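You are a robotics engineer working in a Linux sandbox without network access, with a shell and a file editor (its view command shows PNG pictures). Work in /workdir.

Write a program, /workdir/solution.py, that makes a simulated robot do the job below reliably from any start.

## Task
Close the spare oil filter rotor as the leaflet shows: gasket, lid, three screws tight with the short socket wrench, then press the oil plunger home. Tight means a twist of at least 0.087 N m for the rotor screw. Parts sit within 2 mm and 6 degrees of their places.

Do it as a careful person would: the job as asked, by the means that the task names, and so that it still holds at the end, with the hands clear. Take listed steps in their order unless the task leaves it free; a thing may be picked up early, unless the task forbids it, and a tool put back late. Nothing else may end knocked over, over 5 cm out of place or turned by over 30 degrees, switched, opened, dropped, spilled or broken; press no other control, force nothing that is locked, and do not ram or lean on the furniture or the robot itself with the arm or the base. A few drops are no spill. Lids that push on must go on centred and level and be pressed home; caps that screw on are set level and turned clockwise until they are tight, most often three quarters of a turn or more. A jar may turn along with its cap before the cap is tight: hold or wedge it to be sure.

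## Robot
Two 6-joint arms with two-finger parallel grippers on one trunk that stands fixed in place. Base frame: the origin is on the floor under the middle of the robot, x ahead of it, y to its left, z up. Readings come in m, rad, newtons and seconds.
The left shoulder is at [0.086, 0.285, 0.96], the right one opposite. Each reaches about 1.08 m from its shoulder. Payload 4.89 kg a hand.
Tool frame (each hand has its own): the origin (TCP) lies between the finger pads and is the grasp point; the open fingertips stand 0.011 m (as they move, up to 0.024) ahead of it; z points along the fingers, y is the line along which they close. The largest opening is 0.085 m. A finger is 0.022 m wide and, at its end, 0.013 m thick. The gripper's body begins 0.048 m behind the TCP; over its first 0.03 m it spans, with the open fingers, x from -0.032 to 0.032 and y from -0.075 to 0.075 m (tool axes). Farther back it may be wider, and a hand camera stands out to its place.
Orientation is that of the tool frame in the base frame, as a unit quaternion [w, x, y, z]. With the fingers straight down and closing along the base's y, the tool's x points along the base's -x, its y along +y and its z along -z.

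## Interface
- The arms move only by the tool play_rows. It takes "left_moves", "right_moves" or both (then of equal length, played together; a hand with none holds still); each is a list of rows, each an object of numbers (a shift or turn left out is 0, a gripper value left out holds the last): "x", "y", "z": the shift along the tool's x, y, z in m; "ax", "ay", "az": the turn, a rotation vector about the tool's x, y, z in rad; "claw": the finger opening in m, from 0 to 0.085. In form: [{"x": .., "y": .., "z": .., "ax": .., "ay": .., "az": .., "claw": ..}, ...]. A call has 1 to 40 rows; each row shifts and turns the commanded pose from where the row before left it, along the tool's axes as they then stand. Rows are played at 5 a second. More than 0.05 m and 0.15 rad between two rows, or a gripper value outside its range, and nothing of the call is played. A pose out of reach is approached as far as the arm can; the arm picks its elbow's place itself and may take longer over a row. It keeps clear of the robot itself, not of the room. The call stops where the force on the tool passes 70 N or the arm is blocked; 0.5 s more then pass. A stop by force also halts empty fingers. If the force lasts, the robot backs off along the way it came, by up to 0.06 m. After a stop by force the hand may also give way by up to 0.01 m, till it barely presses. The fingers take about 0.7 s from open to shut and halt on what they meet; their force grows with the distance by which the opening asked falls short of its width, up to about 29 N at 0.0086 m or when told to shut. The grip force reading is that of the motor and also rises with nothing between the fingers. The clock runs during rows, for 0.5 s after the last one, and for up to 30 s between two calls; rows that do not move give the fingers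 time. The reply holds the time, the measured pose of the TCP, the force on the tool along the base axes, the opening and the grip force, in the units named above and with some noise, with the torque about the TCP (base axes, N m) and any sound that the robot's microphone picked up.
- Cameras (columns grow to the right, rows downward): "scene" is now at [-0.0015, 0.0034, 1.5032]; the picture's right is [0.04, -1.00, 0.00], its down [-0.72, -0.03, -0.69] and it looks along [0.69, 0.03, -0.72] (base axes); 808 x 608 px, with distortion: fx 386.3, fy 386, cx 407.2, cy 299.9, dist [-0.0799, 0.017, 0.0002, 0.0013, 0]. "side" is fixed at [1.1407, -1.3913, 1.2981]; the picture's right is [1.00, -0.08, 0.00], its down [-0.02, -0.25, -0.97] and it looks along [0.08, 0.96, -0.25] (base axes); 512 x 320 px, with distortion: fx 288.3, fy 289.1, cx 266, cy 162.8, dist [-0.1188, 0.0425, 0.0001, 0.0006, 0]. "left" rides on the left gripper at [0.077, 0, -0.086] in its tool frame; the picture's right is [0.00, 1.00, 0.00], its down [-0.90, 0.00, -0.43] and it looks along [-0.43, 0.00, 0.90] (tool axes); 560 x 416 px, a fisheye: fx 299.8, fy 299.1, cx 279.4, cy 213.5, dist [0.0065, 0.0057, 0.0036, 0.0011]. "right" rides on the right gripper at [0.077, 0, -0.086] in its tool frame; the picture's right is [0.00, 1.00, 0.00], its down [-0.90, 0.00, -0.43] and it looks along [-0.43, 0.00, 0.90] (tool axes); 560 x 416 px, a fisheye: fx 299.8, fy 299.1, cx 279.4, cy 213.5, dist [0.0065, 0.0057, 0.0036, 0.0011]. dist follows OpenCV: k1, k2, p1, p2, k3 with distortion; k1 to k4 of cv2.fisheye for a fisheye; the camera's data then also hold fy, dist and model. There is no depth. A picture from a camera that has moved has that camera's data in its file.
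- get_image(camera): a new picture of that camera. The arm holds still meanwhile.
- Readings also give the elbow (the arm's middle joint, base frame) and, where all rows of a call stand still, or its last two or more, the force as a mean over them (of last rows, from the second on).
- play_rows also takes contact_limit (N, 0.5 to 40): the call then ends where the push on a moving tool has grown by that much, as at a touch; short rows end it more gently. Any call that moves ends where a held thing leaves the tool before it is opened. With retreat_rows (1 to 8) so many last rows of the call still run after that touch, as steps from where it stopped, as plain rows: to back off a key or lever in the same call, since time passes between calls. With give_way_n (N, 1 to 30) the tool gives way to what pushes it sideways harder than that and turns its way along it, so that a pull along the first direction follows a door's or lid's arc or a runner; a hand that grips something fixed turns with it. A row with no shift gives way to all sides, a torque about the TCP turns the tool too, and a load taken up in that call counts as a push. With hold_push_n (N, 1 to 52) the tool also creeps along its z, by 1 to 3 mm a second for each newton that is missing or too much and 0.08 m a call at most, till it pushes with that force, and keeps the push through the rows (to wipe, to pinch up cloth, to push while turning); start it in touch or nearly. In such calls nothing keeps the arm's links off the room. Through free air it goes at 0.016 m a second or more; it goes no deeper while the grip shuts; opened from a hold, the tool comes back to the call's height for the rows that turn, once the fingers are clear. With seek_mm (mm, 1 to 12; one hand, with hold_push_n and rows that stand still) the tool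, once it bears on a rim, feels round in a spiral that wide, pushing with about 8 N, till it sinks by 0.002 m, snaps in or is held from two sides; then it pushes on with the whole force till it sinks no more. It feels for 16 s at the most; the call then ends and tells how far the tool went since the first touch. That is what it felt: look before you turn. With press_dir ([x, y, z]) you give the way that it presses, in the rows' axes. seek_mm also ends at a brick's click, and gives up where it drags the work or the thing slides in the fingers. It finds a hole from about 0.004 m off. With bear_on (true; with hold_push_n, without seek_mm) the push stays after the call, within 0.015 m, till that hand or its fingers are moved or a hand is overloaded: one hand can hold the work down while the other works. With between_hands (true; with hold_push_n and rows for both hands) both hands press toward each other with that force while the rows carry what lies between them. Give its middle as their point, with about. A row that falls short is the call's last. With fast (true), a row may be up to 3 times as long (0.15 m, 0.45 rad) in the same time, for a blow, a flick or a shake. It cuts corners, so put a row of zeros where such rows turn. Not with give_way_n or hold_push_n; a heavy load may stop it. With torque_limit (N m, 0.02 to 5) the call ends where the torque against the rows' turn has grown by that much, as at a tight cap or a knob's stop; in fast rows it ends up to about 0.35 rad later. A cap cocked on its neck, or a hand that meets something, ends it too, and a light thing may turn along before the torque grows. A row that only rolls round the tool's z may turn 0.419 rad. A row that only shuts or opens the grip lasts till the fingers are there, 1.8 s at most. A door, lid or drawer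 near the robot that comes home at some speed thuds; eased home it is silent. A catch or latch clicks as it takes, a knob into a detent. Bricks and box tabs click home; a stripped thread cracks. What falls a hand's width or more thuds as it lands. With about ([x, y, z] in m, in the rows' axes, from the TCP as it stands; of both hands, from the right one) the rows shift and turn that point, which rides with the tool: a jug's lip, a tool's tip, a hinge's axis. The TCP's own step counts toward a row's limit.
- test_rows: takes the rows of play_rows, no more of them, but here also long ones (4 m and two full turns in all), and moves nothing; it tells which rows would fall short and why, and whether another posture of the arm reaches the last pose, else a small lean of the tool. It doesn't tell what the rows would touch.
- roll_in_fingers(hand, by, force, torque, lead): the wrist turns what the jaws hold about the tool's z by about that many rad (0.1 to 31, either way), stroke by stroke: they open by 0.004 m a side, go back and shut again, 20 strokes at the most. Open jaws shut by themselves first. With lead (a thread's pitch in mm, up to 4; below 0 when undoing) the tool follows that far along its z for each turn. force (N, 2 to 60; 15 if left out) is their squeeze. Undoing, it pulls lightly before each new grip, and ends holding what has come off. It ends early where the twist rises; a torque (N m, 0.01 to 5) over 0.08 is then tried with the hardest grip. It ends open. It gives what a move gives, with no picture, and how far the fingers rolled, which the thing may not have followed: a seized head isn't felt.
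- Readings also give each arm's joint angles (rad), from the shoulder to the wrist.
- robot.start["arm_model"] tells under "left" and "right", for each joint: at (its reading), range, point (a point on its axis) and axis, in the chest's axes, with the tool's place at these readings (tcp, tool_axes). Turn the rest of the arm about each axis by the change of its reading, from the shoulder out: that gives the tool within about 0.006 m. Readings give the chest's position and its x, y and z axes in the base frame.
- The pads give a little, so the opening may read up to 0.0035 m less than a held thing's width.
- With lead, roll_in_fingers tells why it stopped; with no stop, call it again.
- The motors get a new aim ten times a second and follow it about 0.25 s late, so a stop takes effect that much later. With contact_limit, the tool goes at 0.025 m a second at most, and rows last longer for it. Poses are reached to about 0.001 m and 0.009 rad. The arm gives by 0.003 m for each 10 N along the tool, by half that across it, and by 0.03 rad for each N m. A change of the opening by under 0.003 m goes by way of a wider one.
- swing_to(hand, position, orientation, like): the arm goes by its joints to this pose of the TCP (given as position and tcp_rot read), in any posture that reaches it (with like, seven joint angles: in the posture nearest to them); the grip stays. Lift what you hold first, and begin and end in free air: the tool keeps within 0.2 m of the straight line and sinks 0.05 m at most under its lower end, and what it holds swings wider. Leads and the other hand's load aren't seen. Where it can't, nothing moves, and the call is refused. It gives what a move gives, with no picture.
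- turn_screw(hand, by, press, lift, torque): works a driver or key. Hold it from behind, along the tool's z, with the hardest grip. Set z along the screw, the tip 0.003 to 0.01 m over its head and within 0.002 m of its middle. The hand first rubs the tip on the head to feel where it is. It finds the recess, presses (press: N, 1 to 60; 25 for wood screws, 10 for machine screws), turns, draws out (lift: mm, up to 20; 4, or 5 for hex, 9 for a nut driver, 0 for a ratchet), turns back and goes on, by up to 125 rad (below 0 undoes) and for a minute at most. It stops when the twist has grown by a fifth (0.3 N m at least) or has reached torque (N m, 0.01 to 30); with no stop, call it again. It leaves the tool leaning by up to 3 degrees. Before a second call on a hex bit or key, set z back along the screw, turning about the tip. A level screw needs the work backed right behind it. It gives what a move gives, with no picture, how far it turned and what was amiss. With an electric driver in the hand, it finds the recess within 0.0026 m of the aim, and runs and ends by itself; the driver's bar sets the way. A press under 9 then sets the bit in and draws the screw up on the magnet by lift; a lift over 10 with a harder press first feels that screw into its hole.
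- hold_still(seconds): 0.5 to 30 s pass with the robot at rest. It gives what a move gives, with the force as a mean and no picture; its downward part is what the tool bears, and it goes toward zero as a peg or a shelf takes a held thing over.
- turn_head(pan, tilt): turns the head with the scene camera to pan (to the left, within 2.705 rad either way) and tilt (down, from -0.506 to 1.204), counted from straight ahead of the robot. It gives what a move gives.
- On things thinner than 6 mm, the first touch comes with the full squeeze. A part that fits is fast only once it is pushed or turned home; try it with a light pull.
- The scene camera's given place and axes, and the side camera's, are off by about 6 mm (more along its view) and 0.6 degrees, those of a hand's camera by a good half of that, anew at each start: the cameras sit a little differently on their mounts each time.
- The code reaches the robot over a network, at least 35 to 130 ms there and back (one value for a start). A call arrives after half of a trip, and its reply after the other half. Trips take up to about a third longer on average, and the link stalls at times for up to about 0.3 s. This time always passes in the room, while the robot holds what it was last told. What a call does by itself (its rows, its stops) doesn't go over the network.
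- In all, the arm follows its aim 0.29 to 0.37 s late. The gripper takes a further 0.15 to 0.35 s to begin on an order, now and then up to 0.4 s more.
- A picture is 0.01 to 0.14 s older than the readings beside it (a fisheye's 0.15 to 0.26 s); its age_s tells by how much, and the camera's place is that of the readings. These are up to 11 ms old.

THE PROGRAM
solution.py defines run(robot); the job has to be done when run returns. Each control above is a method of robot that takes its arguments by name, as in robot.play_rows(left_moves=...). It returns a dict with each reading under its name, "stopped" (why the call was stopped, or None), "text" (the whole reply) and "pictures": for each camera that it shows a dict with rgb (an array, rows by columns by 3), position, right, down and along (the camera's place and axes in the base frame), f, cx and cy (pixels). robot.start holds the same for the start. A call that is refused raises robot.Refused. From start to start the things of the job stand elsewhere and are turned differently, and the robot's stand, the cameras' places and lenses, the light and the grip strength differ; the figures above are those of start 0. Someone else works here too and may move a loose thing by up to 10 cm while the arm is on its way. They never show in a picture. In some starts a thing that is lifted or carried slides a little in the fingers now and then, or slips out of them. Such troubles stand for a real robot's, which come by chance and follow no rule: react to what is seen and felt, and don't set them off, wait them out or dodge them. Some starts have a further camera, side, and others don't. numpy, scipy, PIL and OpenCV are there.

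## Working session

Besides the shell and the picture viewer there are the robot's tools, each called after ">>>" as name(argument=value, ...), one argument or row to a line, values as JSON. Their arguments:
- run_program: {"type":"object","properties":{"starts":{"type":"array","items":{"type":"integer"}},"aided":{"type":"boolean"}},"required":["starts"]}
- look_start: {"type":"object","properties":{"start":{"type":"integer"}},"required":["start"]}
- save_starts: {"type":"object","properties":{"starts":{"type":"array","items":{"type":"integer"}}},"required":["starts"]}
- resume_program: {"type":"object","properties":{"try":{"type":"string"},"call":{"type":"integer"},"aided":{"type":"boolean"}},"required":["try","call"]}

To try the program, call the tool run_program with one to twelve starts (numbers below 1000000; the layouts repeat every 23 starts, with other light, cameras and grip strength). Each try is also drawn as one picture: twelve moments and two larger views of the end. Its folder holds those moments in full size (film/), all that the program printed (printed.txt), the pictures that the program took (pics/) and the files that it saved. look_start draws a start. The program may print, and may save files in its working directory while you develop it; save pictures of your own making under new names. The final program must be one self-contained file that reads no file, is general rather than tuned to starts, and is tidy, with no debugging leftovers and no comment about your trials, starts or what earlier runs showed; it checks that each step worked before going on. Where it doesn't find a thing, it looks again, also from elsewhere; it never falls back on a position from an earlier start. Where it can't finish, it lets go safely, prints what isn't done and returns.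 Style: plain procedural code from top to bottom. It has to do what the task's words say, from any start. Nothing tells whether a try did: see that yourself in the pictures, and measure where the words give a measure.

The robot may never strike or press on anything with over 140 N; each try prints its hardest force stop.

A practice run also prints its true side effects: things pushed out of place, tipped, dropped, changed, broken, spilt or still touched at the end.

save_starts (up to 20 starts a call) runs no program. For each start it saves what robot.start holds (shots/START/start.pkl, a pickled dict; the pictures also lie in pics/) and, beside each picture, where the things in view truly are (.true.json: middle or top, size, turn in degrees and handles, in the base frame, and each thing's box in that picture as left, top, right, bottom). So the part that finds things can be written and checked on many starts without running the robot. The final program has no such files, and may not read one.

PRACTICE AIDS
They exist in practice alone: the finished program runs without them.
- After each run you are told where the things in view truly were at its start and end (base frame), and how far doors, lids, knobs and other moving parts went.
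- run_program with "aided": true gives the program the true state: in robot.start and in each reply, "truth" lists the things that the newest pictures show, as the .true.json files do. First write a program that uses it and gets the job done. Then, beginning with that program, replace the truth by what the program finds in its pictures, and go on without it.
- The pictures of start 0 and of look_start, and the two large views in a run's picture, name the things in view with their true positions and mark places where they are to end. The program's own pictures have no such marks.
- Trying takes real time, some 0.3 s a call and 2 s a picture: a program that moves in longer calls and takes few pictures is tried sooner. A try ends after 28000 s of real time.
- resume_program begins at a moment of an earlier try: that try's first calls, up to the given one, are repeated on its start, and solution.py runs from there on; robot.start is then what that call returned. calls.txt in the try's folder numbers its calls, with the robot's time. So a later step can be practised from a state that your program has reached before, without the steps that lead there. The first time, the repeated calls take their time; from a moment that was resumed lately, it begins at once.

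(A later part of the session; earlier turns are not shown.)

View /workdir/v/a.png

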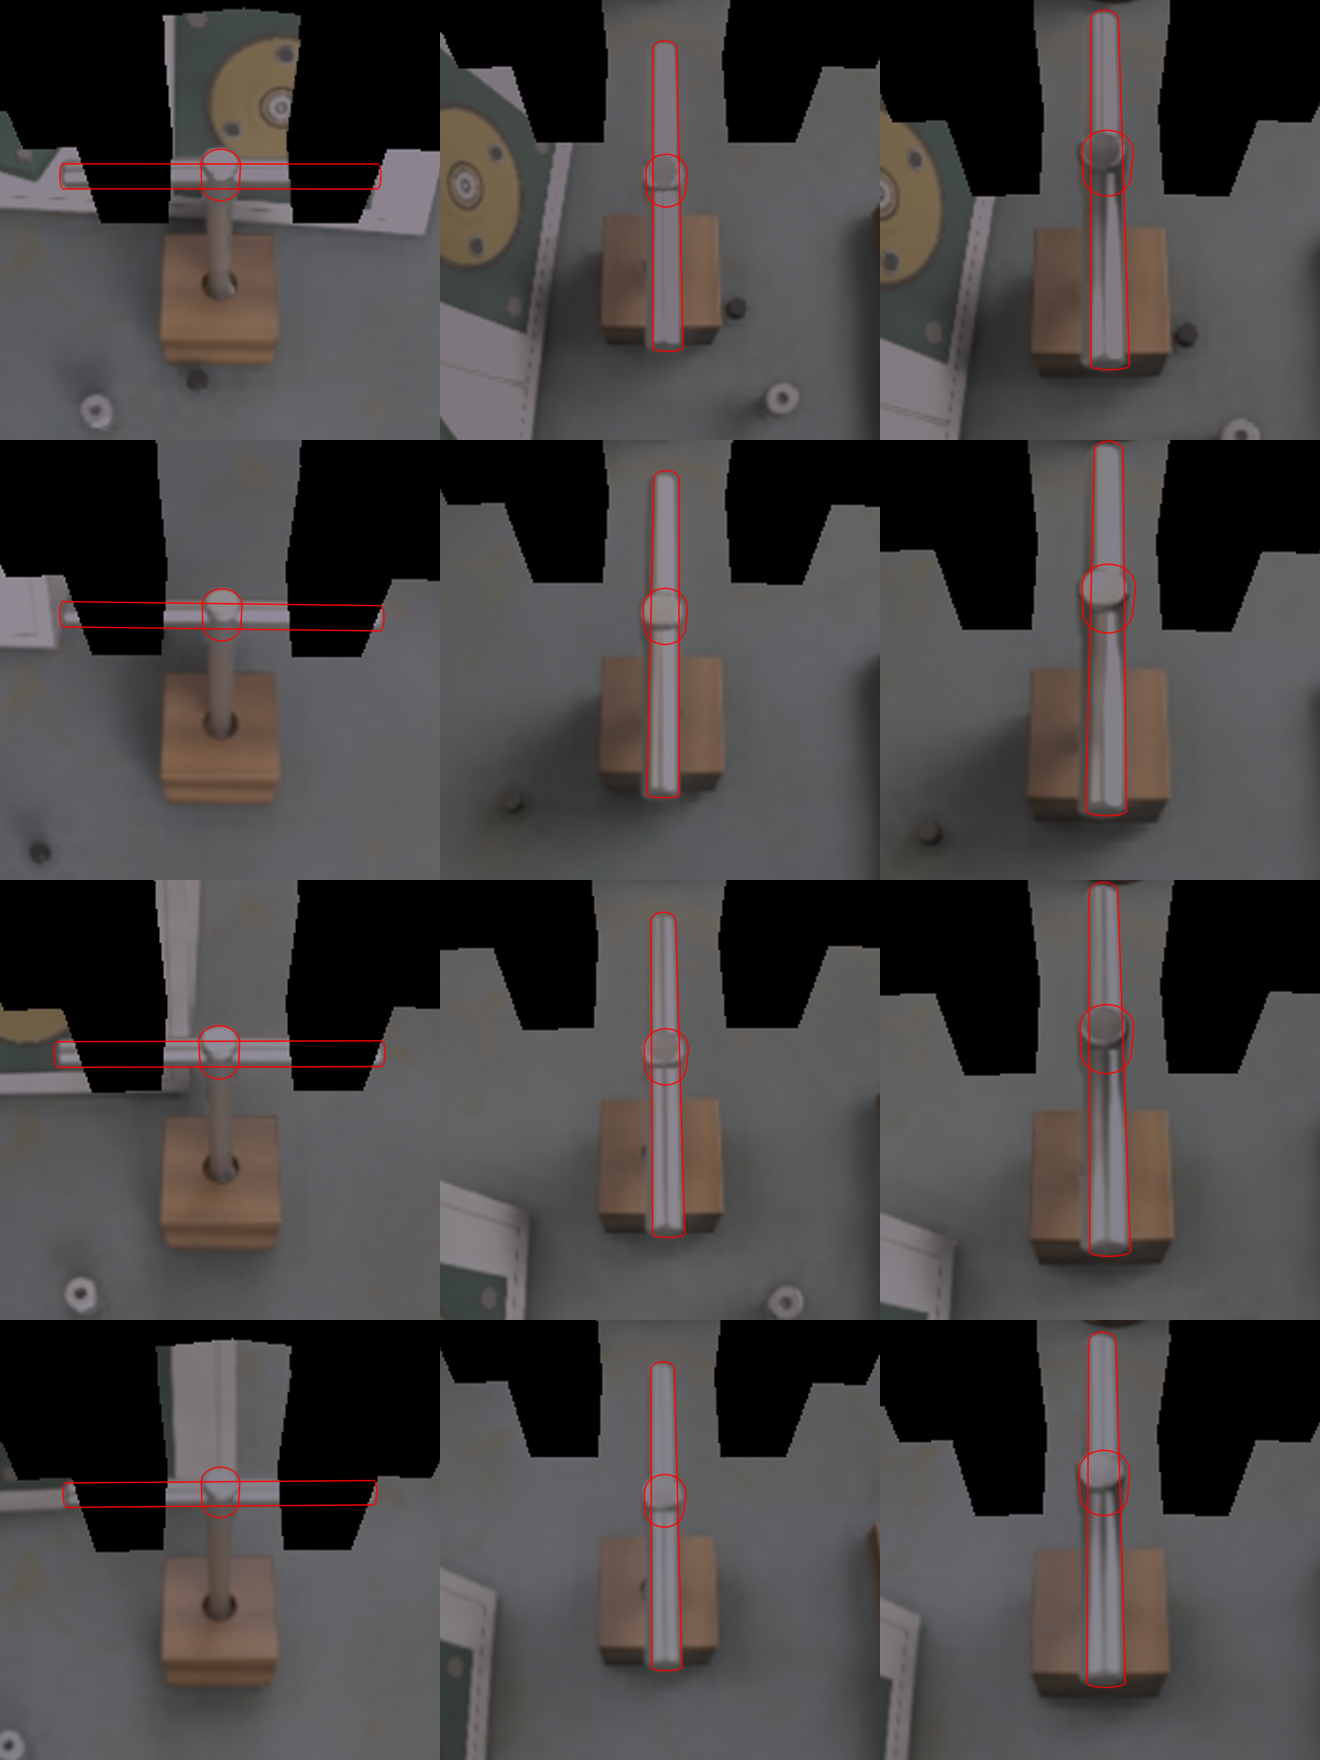

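```bash
cd /workdir; ls; ls src; cat src/a_core.py; cat src/b_cam.py
```

```text
cal0.npy
cam.py
dset.py
kin.py
lib0.py
off.py
pics
runs
sh.py
shots
solution.py
src
start0
t1.py
t10.py
t11.py
t12.py
t2.py
t3.py
t4.py
t5.py
t6.py
t7.py
t8.py
t9.py
t_cal.py
t_list.py
t_mos.py
t_prof.py
t_q.py
t_show.py
t_tri.py
v
a_core.py
b_cam.py
c_match.py
d_find.py
x_collect.py
x_common.py
x_hand.py
"""Closes the spare oil filter rotor: gasket, lid, three screws, plunger.

All lengths are in m and all places in the base frame unless a name says otherwise.
"""
import cv2
import numpy as np
from scipy import ndimage
from scipy.optimize import least_squares, minimize
from scipy.spatial import cKDTree
from scipy.spatial.transform import Rotation

HANDS = ("left", "right")
SIDE = {"left": 1.0, "right": -1.0}
UP = np.array([0.0, 0.0, 1.0])
DOWN = np.diag([-1.0, 1.0, -1.0])  # the tool's axes with the fingers straight down

state = {}  # the link to the robot, its newest readings and what has been found


class Snag(Exception):
    """A step did not work."""


# ---------------------------------------------------------------- geometry

def turn(vector):
    return Rotation.from_rotvec(vector).as_matrix()


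def unit(vector):
    return vector / np.linalg.norm(vector, axis=-1, keepdims=True)


def heading(angle):
    return np.stack([np.cos(angle), np.sin(angle), np.zeros_like(angle)], -1)


def bearing(vector):
    return np.arctan2(vector[..., 1], vector[..., 0])


def wrap(angle, period=2 * np.pi):
    return (angle + period / 2) % period - period / 2


def gap(a, b):
    """Distance as seen from above."""
    return np.linalg.norm((np.asarray(a) - b)[..., :2], axis=-1)


def at_height(point, z):
    return np.array([point[0], point[1], z])


def swing(a, b):
    """Rotation vector of the shortest turn from direction a to direction b."""
    axis = np.cross(a, b)
    sine = np.linalg.norm(axis)
    return axis * np.arctan2(sine, a @ b) / max(sine, 1e-12)


def attitude(yaw, pitch=0.0, roll=0.0):
    """Tool axes: turned by yaw, the fingers pitched away from the camera's side."""
    return turn(UP * yaw) @ turn([roll, -pitch, 0.0]) @ DOWN


# ---------------------------------------------------------------- arms

def order(control, **arguments):
    reply = getattr(state["robot"], control)(**arguments)
    state["now"].update(reply)
    return reply


def pose(hand):
    w, x, y, z = state["now"][hand + "_tcp_rot"]
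    return np.array(state["now"][hand + "_position"]), Rotation.from_quat([x, y, z, w]).as_matrix()


def opening(hand):
    return state["now"][hand + "_gripper_width"]


def joints_for(hand, position, axes):
    """Joint angles that put the tool at this pose, or None if it is out of easy reach."""
    model = state["arms"][hand]
    home, limits = np.array(model["at"]), np.array(model["range"])
    pivots, spindles = np.array(model["point"]), np.array(model["axis"])
    goal = position - state["now"]["chest position"]
    angles = home.copy()
    angles[6] = wrap(home[0] - split(hand, axes)[0])
    for _ in range(25):
        steps = turn(spindles * (angles - home)[:, None])
        frame, shift, lines = np.eye(3), np.zeros(3), []
        for step, pivot, spindle in zip(steps, pivots, spindles):
            lines.append((frame @ spindle, frame @ pivot + shift))
            shift, frame = shift + frame @ (pivot - step @ pivot), frame @ step
        tcp = frame @ model["tcp"] + shift
        miss = np.r_[goal - tcp, Rotation.from_matrix(axes @ model["tool_axes"] @ frame.T).as_rotvec()]
        if np.abs(miss).max() < 3e-4:
            angles[6] = wrap(angles[6])
            inside = np.allclose(angles, np.clip(angles, *limits.T))
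            return angles if inside and angles[3] > 0.22 else None
        direction, through = np.array(lines).transpose(1, 0, 2)
        jacobian = np.c_[np.cross(direction, tcp - through), direction].T
        change = np.linalg.lstsq(jacobian, miss, rcond=1e-4)[0]
        angles += change * min(1.0, 0.5 / np.abs(change).max())
    return None


def split(hand, axes):
    """Tool axes as a yaw, within half a turn of the arm's own heading, and a lean."""
    lean = swing(-UP, axes[:, 2])
    pan = state["now"][hand + "_joint angles"][0]
    return pan + wrap(bearing(-turn(-lean) @ axes[:, 0]) - pan), lean


def poses_between(hand, start, goal, count):
    (yaw0, lean0), (yaw1, lean1) = split(hand, start[1]), split(hand, goal[1])
    return [(start[0] + s * (goal[0] - start[0]),
             turn(lean0 + s * (lean1 - lean0)) @ attitude(yaw0 + s * (yaw1 - yaw0)))
            for s in np.linspace(0, 1, count + 1)]


def row_count(hand, start, goal, step):
    (yaw0, lean0), (yaw1, lean1) = split(hand, start[1]), split(hand, goal[1])
    angle = np.hypot(yaw1 - yaw0, np.linalg.norm(lean1 - lean0))
    return int(max(np.linalg.norm(goal[0] - start[0]) / step, angle / 0.135)) + 1


def rows_through(poses):
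    rows = []
    for (p0, r0), (p1, r1) in zip(poses, poses[1:]):
        values = np.r_[r0.T @ (p1 - p0), Rotation.from_matrix(r0.T @ r1).as_rotvec()]
        rows.append(dict(zip(("x", "y", "z", "ax", "ay", "az"), map(float, values))))
    return rows


def move_both(goals, claw=None):
    count = max(row_count(hand, pose(hand), goal, 0.045) for hand, goal in goals.items())
    moves = {}
    for hand, goal in goals.items():
        moves[hand + "_moves"] = rows_through(poses_between(hand, pose(hand), goal, count)) + [{}]
        if claw is not None:
            moves[hand + "_moves"][0]["claw"] = claw
    for first in range(0, count + 1, 40):
        reply = order("play_rows", **{key: rows[first:first + 40] for key, rows in moves.items()})
        if reply["stopped"]:
            raise Snag(reply["stopped"])


def move(hand, position, axes, claw=None):
    move_both({hand: (position, axes)}, claw)


# ---------------------------------------------------------------- cameras

TABLE = 0.74


def fingertips(width):
    """How far the fingertips stand ahead of the TCP at this opening."""
    return np.interp(width, [0.019, 0.04, 0.06, 0.074, 0.085], [0.024, 0.0224, 0.0192, 0.0154, 0.011])


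def hand_boxes(width):
    """The fingers and the gripper's body as boxes (low corner, high corner) in tool axes."""
    tip, half = fingertips(width), width / 2
    one_side = [((-0.011, half, tip - 0.038), (0.011, half + 0.013, tip)),
                ((-0.014, half, tip - 0.05), (0.014, half + 0.022, tip - 0.032)),
                ((-0.014, half, tip - 0.065), (0.014, half + 0.036, tip - 0.043)),
                ((-0.02, 0.0, -0.09), (0.02, 0.072, tip - 0.068)),
                ((-0.038, 0.0, -0.16), (0.038, 0.038, -0.048))]
    return [np.array(box) * [1, side, 1] for box in one_side for side in (1, -1)]


def lattice(*ranges):
    return np.stack(np.meshgrid(*ranges, indexing="ij"), -1)


def camera(view):
    """Place and axes of a view's camera, with the measured error of its mount taken out."""
    mount = state["mount"][view["hand"]]
    return view["position"] + view["frame"] @ mount[:3], view["frame"] @ turn(mount[3:])


def project(view, points):
    eye, frame = camera(view)
    ray = (points - eye) @ frame
    off_axis = np.maximum(np.hypot(ray[..., 0], ray[..., 1]), 1e-9)
    angle = np.arctan2(off_axis, ray[..., 2])
    bent = angle * np.polyval(np.r_[view["dist"][::-1], 1.0], angle ** 2)
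    return ray[..., :2] * (bent / off_axis)[..., None] * [view["f"], view["fy"]] + [view["cx"], view["cy"]]


def pixels(view, places):
    """Colours at these pixel places; NaN where the picture shows nothing of use."""
    table = places.reshape(-1, places.shape[-2], 2).astype(np.float32)
    colours = cv2.remap(view["colour"], table, None, cv2.INTER_LINEAR, borderValue=(np.nan,) * 3)
    return colours.reshape(*places.shape[:-1], 3)


def colours(view, points):
    return pixels(view, project(view, points))


def blank_out(view, points):
    """Hides the part of a view that the solid round these points covers."""
    outline = cv2.convexHull(np.clip(project(view, points), -999, 999).astype(np.int32).reshape(-1, 2))
    cv2.fillConvexPoly(view["colour"], outline, (np.nan,) * 3)


def look(hand):
    """A picture from this hand: its own fingers are blanked and the bench's colour is 1, 1, 1."""
    view = dict(order("get_image", camera=hand)["pictures"][hand], hand=hand)
    left, _, right = np.linalg.svd(np.stack([view["right"], view["down"], view["along"]], 1))
    view.update(frame=left @ right, colour=view["rgb"].astype(np.float32) + 4.0)
    position, axes = pose(hand)
    margin = 0.001 if state["mount"][hand].any() else 0.004
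    for box in hand_boxes(opening(hand))[:8]:
        corners = lattice(*(np.sort(box, 0) + [[-margin], [margin]]).T).reshape(-1, 3)
        blank_out(view, position + corners @ axes.T)
    bench = lattice(np.arange(0.63, 0.86, 0.005), np.arange(-0.45, 0.42, 0.005), [TABLE])[:, :, 0]
    view["colour"] /= np.nanmedian(colours(view, bench), (0, 1))
    return view


def tints(colour):
    """Lightness, redness and blueness as logarithms; all three are 0 for the bench."""
    red, green, blue = np.moveaxis(np.log(colour), -1, 0)
    return green, red - green, blue - green
```

```bash
cd /workdir; cat src/c_match.py; cat src/d_find.py
```

```text
# ---------------------------------------------------------------- finding a part's pose

FACE = 0.792  # height of the rotor's sealing face
BOLT_CIRCLE = 0.028
THIRDS = np.arange(3) * 2 * np.pi / 3
LIGHT, RED, BLUE = np.eye(3)
LUMA = LIGHT + 0.3 * RED + 0.1 * BLUE


def rod(radius, low, high=None, middle=(0.0, 0.0), ink=255):
    """Rim points of a cylinder along a part's z; with no ink it is a hole."""
    rim = radius * heading(np.linspace(0, 2 * np.pi, 48, endpoint=False)) + [*middle[:2], 0.0]
    return np.r_[rim + UP * low, rim + UP * (low if high is None else high)], ink


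def bolt_holes(radius, z, ink=255):
    return [rod(radius, z, middle=BOLT_CIRCLE * heading(angle), ink=ink) for angle in THIRDS]


def bar(radius, length, z):
    """Rim points of a cylinder along a part's x."""
    return rod(radius, -length / 2, length / 2)[0][:, ::-1] + UP * z, 255


SCREW_HEAD = [rod(0.005, 0.0087, 0.0102), rod(0.0042, 0.0102, 0.0155)]
SCREW_SHANK = [rod(0.0024, 0.0002, 0.0087)]
SCREW_TOP = [rod(0.004, 0.0157, ink=0)]
GASKET = [rod(0.037, 0.0, 0.0015), rod(0.0207, 0.0008, ink=0)]
PLUNGER = [rod(0.0045, 0.0, 0.01), rod(0.0073, 0.01, 0.022)]
WRENCH = [rod(0.0068, 0.0, 0.02), rod(0.004, 0.02, 0.116), bar(0.004, 0.1, 0.121), rod(0.006, 0.115, 0.126)]

# A look is a list of layers: the tint in which a shape stands out (None: either way) and the shape.
LOOKS = {
    "hole": [(-LUMA, [rod(0.0024, 0.0)])],
    "rotor": [(-LUMA, bolt_holes(0.0024, 0.0)), (None, [rod(0.0204, 0.0)])],
    "gasket": [(None, GASKET), (None, bolt_holes(0.0035, 0.001)),
               (-RED, GASKET), (RED, bolt_holes(0.0035, 0.001))],
    "lid": [(-LUMA, bolt_holes(0.00275, 0.0082)), (None, [rod(0.0367, 0.006, 0.008)]),
            (-BLUE, [rod(0.0367, 0.005, 0.008)])],
    "screw": [(2 * RED - LIGHT, SCREW_HEAD), (-LUMA, SCREW_HEAD + SCREW_TOP),
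              (None, SCREW_HEAD + SCREW_SHANK + SCREW_TOP)],
    "screw outline": [(2 * RED - LIGHT, SCREW_HEAD + SCREW_SHANK), (None, SCREW_HEAD + SCREW_SHANK)],
    "plunger": [(LUMA, [rod(0.0072, 0.0215)]), (-LUMA, [rod(0.0025, 0.022)]), (None, PLUNGER)],
    "plunger outline": [(None, PLUNGER)],
    "wrench": [(None, WRENCH[2:]), (LUMA, WRENCH[2:]), (None, [rod(0.004, 0.05, 0.116)])],
}


def slopes(image, blur):
    """The gradient of a picture as complex numbers."""
    smooth = cv2.GaussianBlur(image, (0, 0), blur)
    return np.nan_to_num(cv2.Sobel(smooth, -1, 0, 1) + 1j * cv2.Sobel(smooth, -1, 1, 0)) / 8


def planes(field):
    return np.dstack([field.real, field.imag]).astype(np.float32)


def match(views, layers, poses, span, grain):
    """Fits a part's outlines to the edges in these views.

    Each pose (origin, axes) is tried at all level shifts up to span, in steps of grain.
    Returns the best origin and axes and how well they fit, from 0 to about 1.
    """
    centre = np.mean([origin + axes @ layers[0][1][0][0].mean(0) for origin, axes in poses], 0)
    scores, slack = 0.0, int(span / grain) + 1
    for view in views:
        eye = camera(view)[0]

        def shadow(points):
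            rays = points - eye
            return (eye + rays * (centre[2] - eye[2]) / rays[:, 2:] - centre)[:, :2] / grain

        drawings = [[[(shadow(origin + points @ axes.T), ink) for points, ink in shape]
                     for _, shape in layers] for origin, axes in poses]
        corners = np.vstack([rim for drawing in drawings for shape in drawing for rim, _ in shape])
        low, high = np.floor(corners.min(0)) - 5, np.ceil(corners.max(0)) + 5
        patch = lattice(*(np.arange(a - slack, b + slack) * grain for a, b in zip(low, high)), [0.0])
        tint = np.dstack(tints(colours(view, centre + patch[:, :, 0]))).astype(np.float32)
        pixel = np.linalg.norm(centre - eye) / view["f"] / grain
        fields = []
        for weights, _ in layers:
            edge = pixel * slopes(tint @ np.float32(LUMA if weights is None else weights), 0.5 * pixel)
            edge /= np.abs(edge) ** 0.7 * 0.3 ** 0.3 + 0.015
            fields.append(planes(edge if weights is not None else edge ** 2 / (np.abs(edge) + 1e-6)))
        tried = []
        for drawing in drawings:
            total = 0.0
            for (weights, _), shape, field in zip(layers, drawing, fields):
                canvas = np.zeros((high - low).astype(int), np.uint8)
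                for rim, ink in shape:
                    outline = cv2.convexHull(np.rint(16 * (rim - low)[:, ::-1]).astype(np.int32))
                    cv2.fillConvexPoly(canvas, outline, ink, cv2.LINE_AA, 4)
                edge = slopes(canvas.astype(np.float32), 1.0)
                stamp = edge if weights is not None else edge ** 2 / (np.abs(edge) + 1e-6)
                total += cv2.matchTemplate(field, planes(stamp / (np.abs(edge).sum() + 1e-6)), cv2.TM_CCORR)
            tried.append(total)
        scores += np.array(tried) / (len(views) * len(layers))
    best, *peak = np.unravel_index(scores.argmax(), scores.shape)
    crest = np.maximum(scores[best] - 0.97 * scores.max(), 0.0) + 1e-12
    crest *= gap(lattice(*map(np.arange, crest.shape)), peak) < 4
    shift = (np.array(ndimage.center_of_mass(crest)) - slack) * grain
    return poses[best][0] + [*shift, 0.0], poses[best][1], float(scores.max())


def spun(origin, axes, half_range, step):
    """The same pose turned about the upright by several angles."""
    return [(origin, turn(UP * angle) @ axes) for angle in np.arange(-half_range, half_range + 1e-9, step)]


def fit_disc(views, kind, place, span, axes=np.eye(3)):
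    """Pose of a level part with three bolt holes."""
    origin, axes, _ = match(views, LOOKS[kind], spun(place, axes, np.pi / 3, 0.07), span, 0.0006)
    origin, axes, _ = match(views, LOOKS[kind], spun(origin, axes, 0.06, 0.015), 0.0015, 0.0003)
    return match(views, LOOKS[kind], spun(origin, axes, 0.012, 0.004), 0.001, 0.0002)


def holes_of(origin, axes):
    return origin + BOLT_CIRCLE * heading(THIRDS) @ axes.T


def calibrate(close_views, far_views, place):
    """Finds the rotor's pose and the errors of both cameras' mounts from the bolt holes."""
    def adopt(values):
        state["mount"] = dict(zip(HANDS, values[:12].reshape(2, 6)))
        return at_height(values[12:14], FACE), turn(UP * values[14])

    def misses(values):
        holes = holes_of(*adopt(values))
        errors = [project(view, holes[index]) - seen for view, index, seen in sightings]
        return np.concatenate(errors + [values[:12] * 20])

    rough = [match([view], LOOKS["rotor"], spun(place, np.eye(3), np.pi / 3, 0.07), 0.014, 0.0006)
             for view in close_views]
    angle = np.angle(sum(score * np.exp(3j * bearing(axes[:, 0])) for _, axes, score in rough)) / 3
    values = np.r_[np.zeros(12), place[:2], angle]
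    expected = [holes_of(origin, turn(UP * angle)) for origin, _, _ in rough]
    for span in (0.002, 0.003, 0.0012):
        sightings = []
        for view, holes in zip(close_views + far_views, expected):
            for index, hole in enumerate(holes):
                found, _, score = match([view], LOOKS["hole"], [(hole, np.eye(3))], span, 0.0001)
                if score > 0.45:
                    sightings.append((view, index, project(view, found)))
        fit = least_squares(misses, values, x_scale=0.001, loss="cauchy", f_scale=0.4)
        values = fit.x
        expected = [holes_of(*adopt(values))] * len(close_views + far_views)
    state['dbg']=(len(sightings),np.sqrt(np.mean(fit.fun[:-12]**2)),np.abs(fit.fun[:-12]).max(),[round(r[2],2) for r in rough])
    state['dbg2']=[(v['name'],i,r) for (v,i,_),r in zip(sightings,fit.fun[:-12].reshape(-1,2))]
    return adopt(values)


# ---------------------------------------------------------------- the bench from above

CELL = 0.002
BENCH = lattice(np.arange(0.55, 1.06, CELL), np.arange(-0.62, 0.56, CELL), [0.0])[:, :, 0]

# What gives a thing away from afar: its height, its tint, and the bands in and around it.
HINTS = {
    "rotor": (0.748, lambda light, red, blue: red < -0.15, (0.04, 0.054), (0.08, 0.09)),
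    "gasket": (0.75, lambda light, red, blue: red < -0.15, (0.023, 0.035), (0.04, 0.046)),
    "lid": (0.748, lambda light, red, blue: blue < -0.3 - red, (0.0, 0.034), (0.04, 0.046)),
    "screw": (0.749, lambda light, red, blue: 2 * red - light, (0.0, 0.005), (0.006, 0.01)),
    "plunger": (0.761, lambda light, red, blue: light + blue, (0.002, 0.007), (0.008, 0.012)),
    "wrench": (0.785, lambda light, red, blue: red > 0.2, (0.0, 0.02), (0.05, 0.06)),
}


def from_above(views, z):
    """The tints that each view shows at this height over each cell of the bench."""
    return tints(np.array([colours(view, BENCH + UP * z) for view in views]))


def band_mean(image, valid, band):
    reach = np.arange(-int(band[1] / CELL), int(band[1] / CELL) + 1) * CELL
    radius = np.linalg.norm(lattice(reach, reach), axis=-1)
    kernel = np.float32((radius >= band[0]) & (radius <= band[1]))
    total, cover = (cv2.filter2D(np.float32(np.where(valid, part, 0.0)), -1, kernel / kernel.sum())
                    for part in (image, 1.0))
    return total, cover


def candidates(kind, views, allowed, count):
    """The places in the allowed cells that look most like this kind of thing."""
    z, tint, inner, outer = HINTS[kind]
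    score, votes = 0.0, 0.5
    for light, red, blue in zip(*from_above(views, z)):
        (inside, cover), (around, cover_around) = (
            band_mean(tint(light, red, blue), np.isfinite(light), band) for band in (inner, outer))
        seen = (cover > 0.6) & (cover_around > 0.3)
        contrast = inside / np.maximum(cover, 0.3) - around / np.maximum(cover_around, 0.3)
        score, votes = score + seen * np.tanh(2 * contrast), votes + seen
    score = np.where(allowed, score / votes, 0.0)
    peaks = (score == ndimage.maximum_filter(score, 7)) & (score > 0.05)
    return BENCH[peaks][np.argsort(-score[peaks])[:count]]


def leaflet_heights(views):
    """Heights of the standing leaflets, from the long bright edge at their foot."""
    light, red, _ = from_above(views, TABLE + 0.002)
    behind, before = np.roll(light, -2, 1), np.roll(light, 2, 1)
    rising = (behind - before > 0.15) & (behind > 0.12) & (np.abs(np.roll(red, -2, 1)) < 0.16)
    edge = rising.sum(0) >= np.clip(np.isfinite(light).sum(0) / 2, 1, 2)
    feet = np.zeros_like(edge)
    for slant in range(-10, 11):
        line = cv2.line(np.zeros((21, 71), np.float32), (0, 10 - slant), (70, 10 + slant), 1 / 71)
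        feet |= cv2.filter2D(np.float32(edge), -1, line, borderType=cv2.BORDER_CONSTANT) > 0.6
    feet &= BENCH[..., 0] > 0.75
    depth = np.cumsum(np.maximum.accumulate(ndimage.maximum_filter(feet, (1, 21)), 0), 0) * CELL
    depth = np.minimum(np.maximum.accumulate(depth, 1), np.maximum.accumulate(depth[:, ::-1], 1)[:, ::-1])
    return TABLE + np.minimum(2.2 * depth, 0.28)


def fixture_heights(views):
    """Heights of the wooden, dark and blue things, carved from their outlines in all views."""
    heights, standing = np.full(BENCH.shape[:2], TABLE), True
    for z in np.arange(TABLE + 0.003, 0.87, 0.006):
        light, red, blue = from_above(views, z)
        solid = (red > 0.19) | (blue > 0.15) | (light < -0.9) | (light > 0.3) & (blue < -0.1)
        seen = np.isfinite(light).sum(0)
        standing = standing & ndimage.binary_closing(solid.sum(0) > 0.75 * seen, np.ones((3, 3)))
        heights[standing] = z + 0.003
    return ndimage.grey_opening(heights, 4)


def rotor_heights(views):
    """Heights of the rotor, of the green plate under it and of that plate's bolts."""
    light, red, _ = from_above(views, 0.748)
    distance = gap(BENCH, state["rotor"][0])
    green = ((red < -0.15).sum(0) > 0.5 * np.isfinite(light).sum(0)) & (distance < 0.082)
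    plate = cv2.boxPoints(cv2.minAreaRect(np.argwhere(green | (distance < 0.05))[:, ::-1].astype(np.float32)))
    inside = cv2.fillConvexPoly(np.zeros(green.shape), np.rint(plate).astype(np.int32), 1.0)
    for corner in plate.mean(0) + 0.8 * (plate - plate.mean(0)):
        cv2.circle(inside, np.rint(corner).astype(int), 3, 1.5, -1)
    return np.where(distance < 0.04, FACE + 0.0015, TABLE + 0.008 * inside)


def height_under(points):
    cells = np.rint((points - BENCH[0, 0])[..., :2] / CELL).astype(int)
    cells = np.clip(cells, 0, np.array(BENCH.shape[:2]) - 1)
    return state["heights"][cells[..., 0], cells[..., 1]]


def in_sight(eye, point):
    ray = point + np.linspace(0.006, 0.15, 40)[:, None] * unit(eye - point)
    return (ray[:, 2] > height_under(ray) - 0.004).all()


def best_views(views, point, count):
    """The nearest views that show this point."""
    useful = [view for view in views if in_sight(camera(view)[0], point)
              and np.isfinite(colours(view, point + 0.006 * heading(THIRDS)[None])).all()]
    return sorted(useful, key=lambda view: np.linalg.norm(camera(view)[0] - point))[:count]


# ---------------------------------------------------------------- the loose parts

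# The true solids, and the tilts in degrees at which each kind may come to rest.
SOLIDS = {
    "gasket": [rod(0.037, 0.0, 0.0015)],
    "lid": [rod(0.0197, 0.0, 0.005), rod(0.0367, 0.005, 0.008), rod(0.018, 0.008, 0.011),
            rod(0.0102, 0.011, 0.0235)],
    "screw": [rod(0.0025, 0.0, 0.0085), rod(0.0052, 0.0085, 0.0102), rod(0.0042, 0.0102, 0.0157)],
    "plunger": PLUNGER,
    "wrench": WRENCH,
}


def resting(kind, place, level, tilt, direction):
    """The pose of a part that rests on this level with its middle over this place."""
    axes = turn(UP * direction) @ turn([0.0, np.radians(tilt), 0.0])
    points = np.vstack([rim for rim, _ in SOLIDS[kind]]) @ axes.T
    return at_height(place - (points.min(0) + points.max(0)) / 2, level - points[:, 2].min()), axes


def middle(part):
    points = np.vstack([rim for rim, _ in SOLIDS[part["kind"]]]) @ part["axes"].T
    return part["origin"] + (points.min(0) + points.max(0)) / 2


def levels_at(place, radius):
    """The heights on which a part may rest at this place."""
    ground = height_under(place + radius * np.r_[heading(np.arange(8) * np.pi / 4), [[0.0] * 3]])
    return [TABLE] + [level for level in (0.748, 0.762) if ground.max() > level - 0.003]


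def locate_small(kind, views, place, span):
    """Pose of a screw or the plunger, standing or not."""
    levels = levels_at(place, 0.005)
    around = np.arange(16) * np.pi / 8
    upright = [resting(kind, place, level, 0, 0.0) for level in levels]
    tilts = (101,) if kind == "screw" else (15, 30, 90)
    others = [resting(kind, place, level, tilt, way) for level in levels for tilt in tilts for way in around]
    name = "screw outline" if kind == "screw" else kind
    a = match(views, LOOKS[name], upright, span, 0.0004)
    b = match(views, LOOKS[name], others, span, 0.0004)
    c = match(views, LOOKS[kind], upright, span, 0.0004)
    return a, b, c
```

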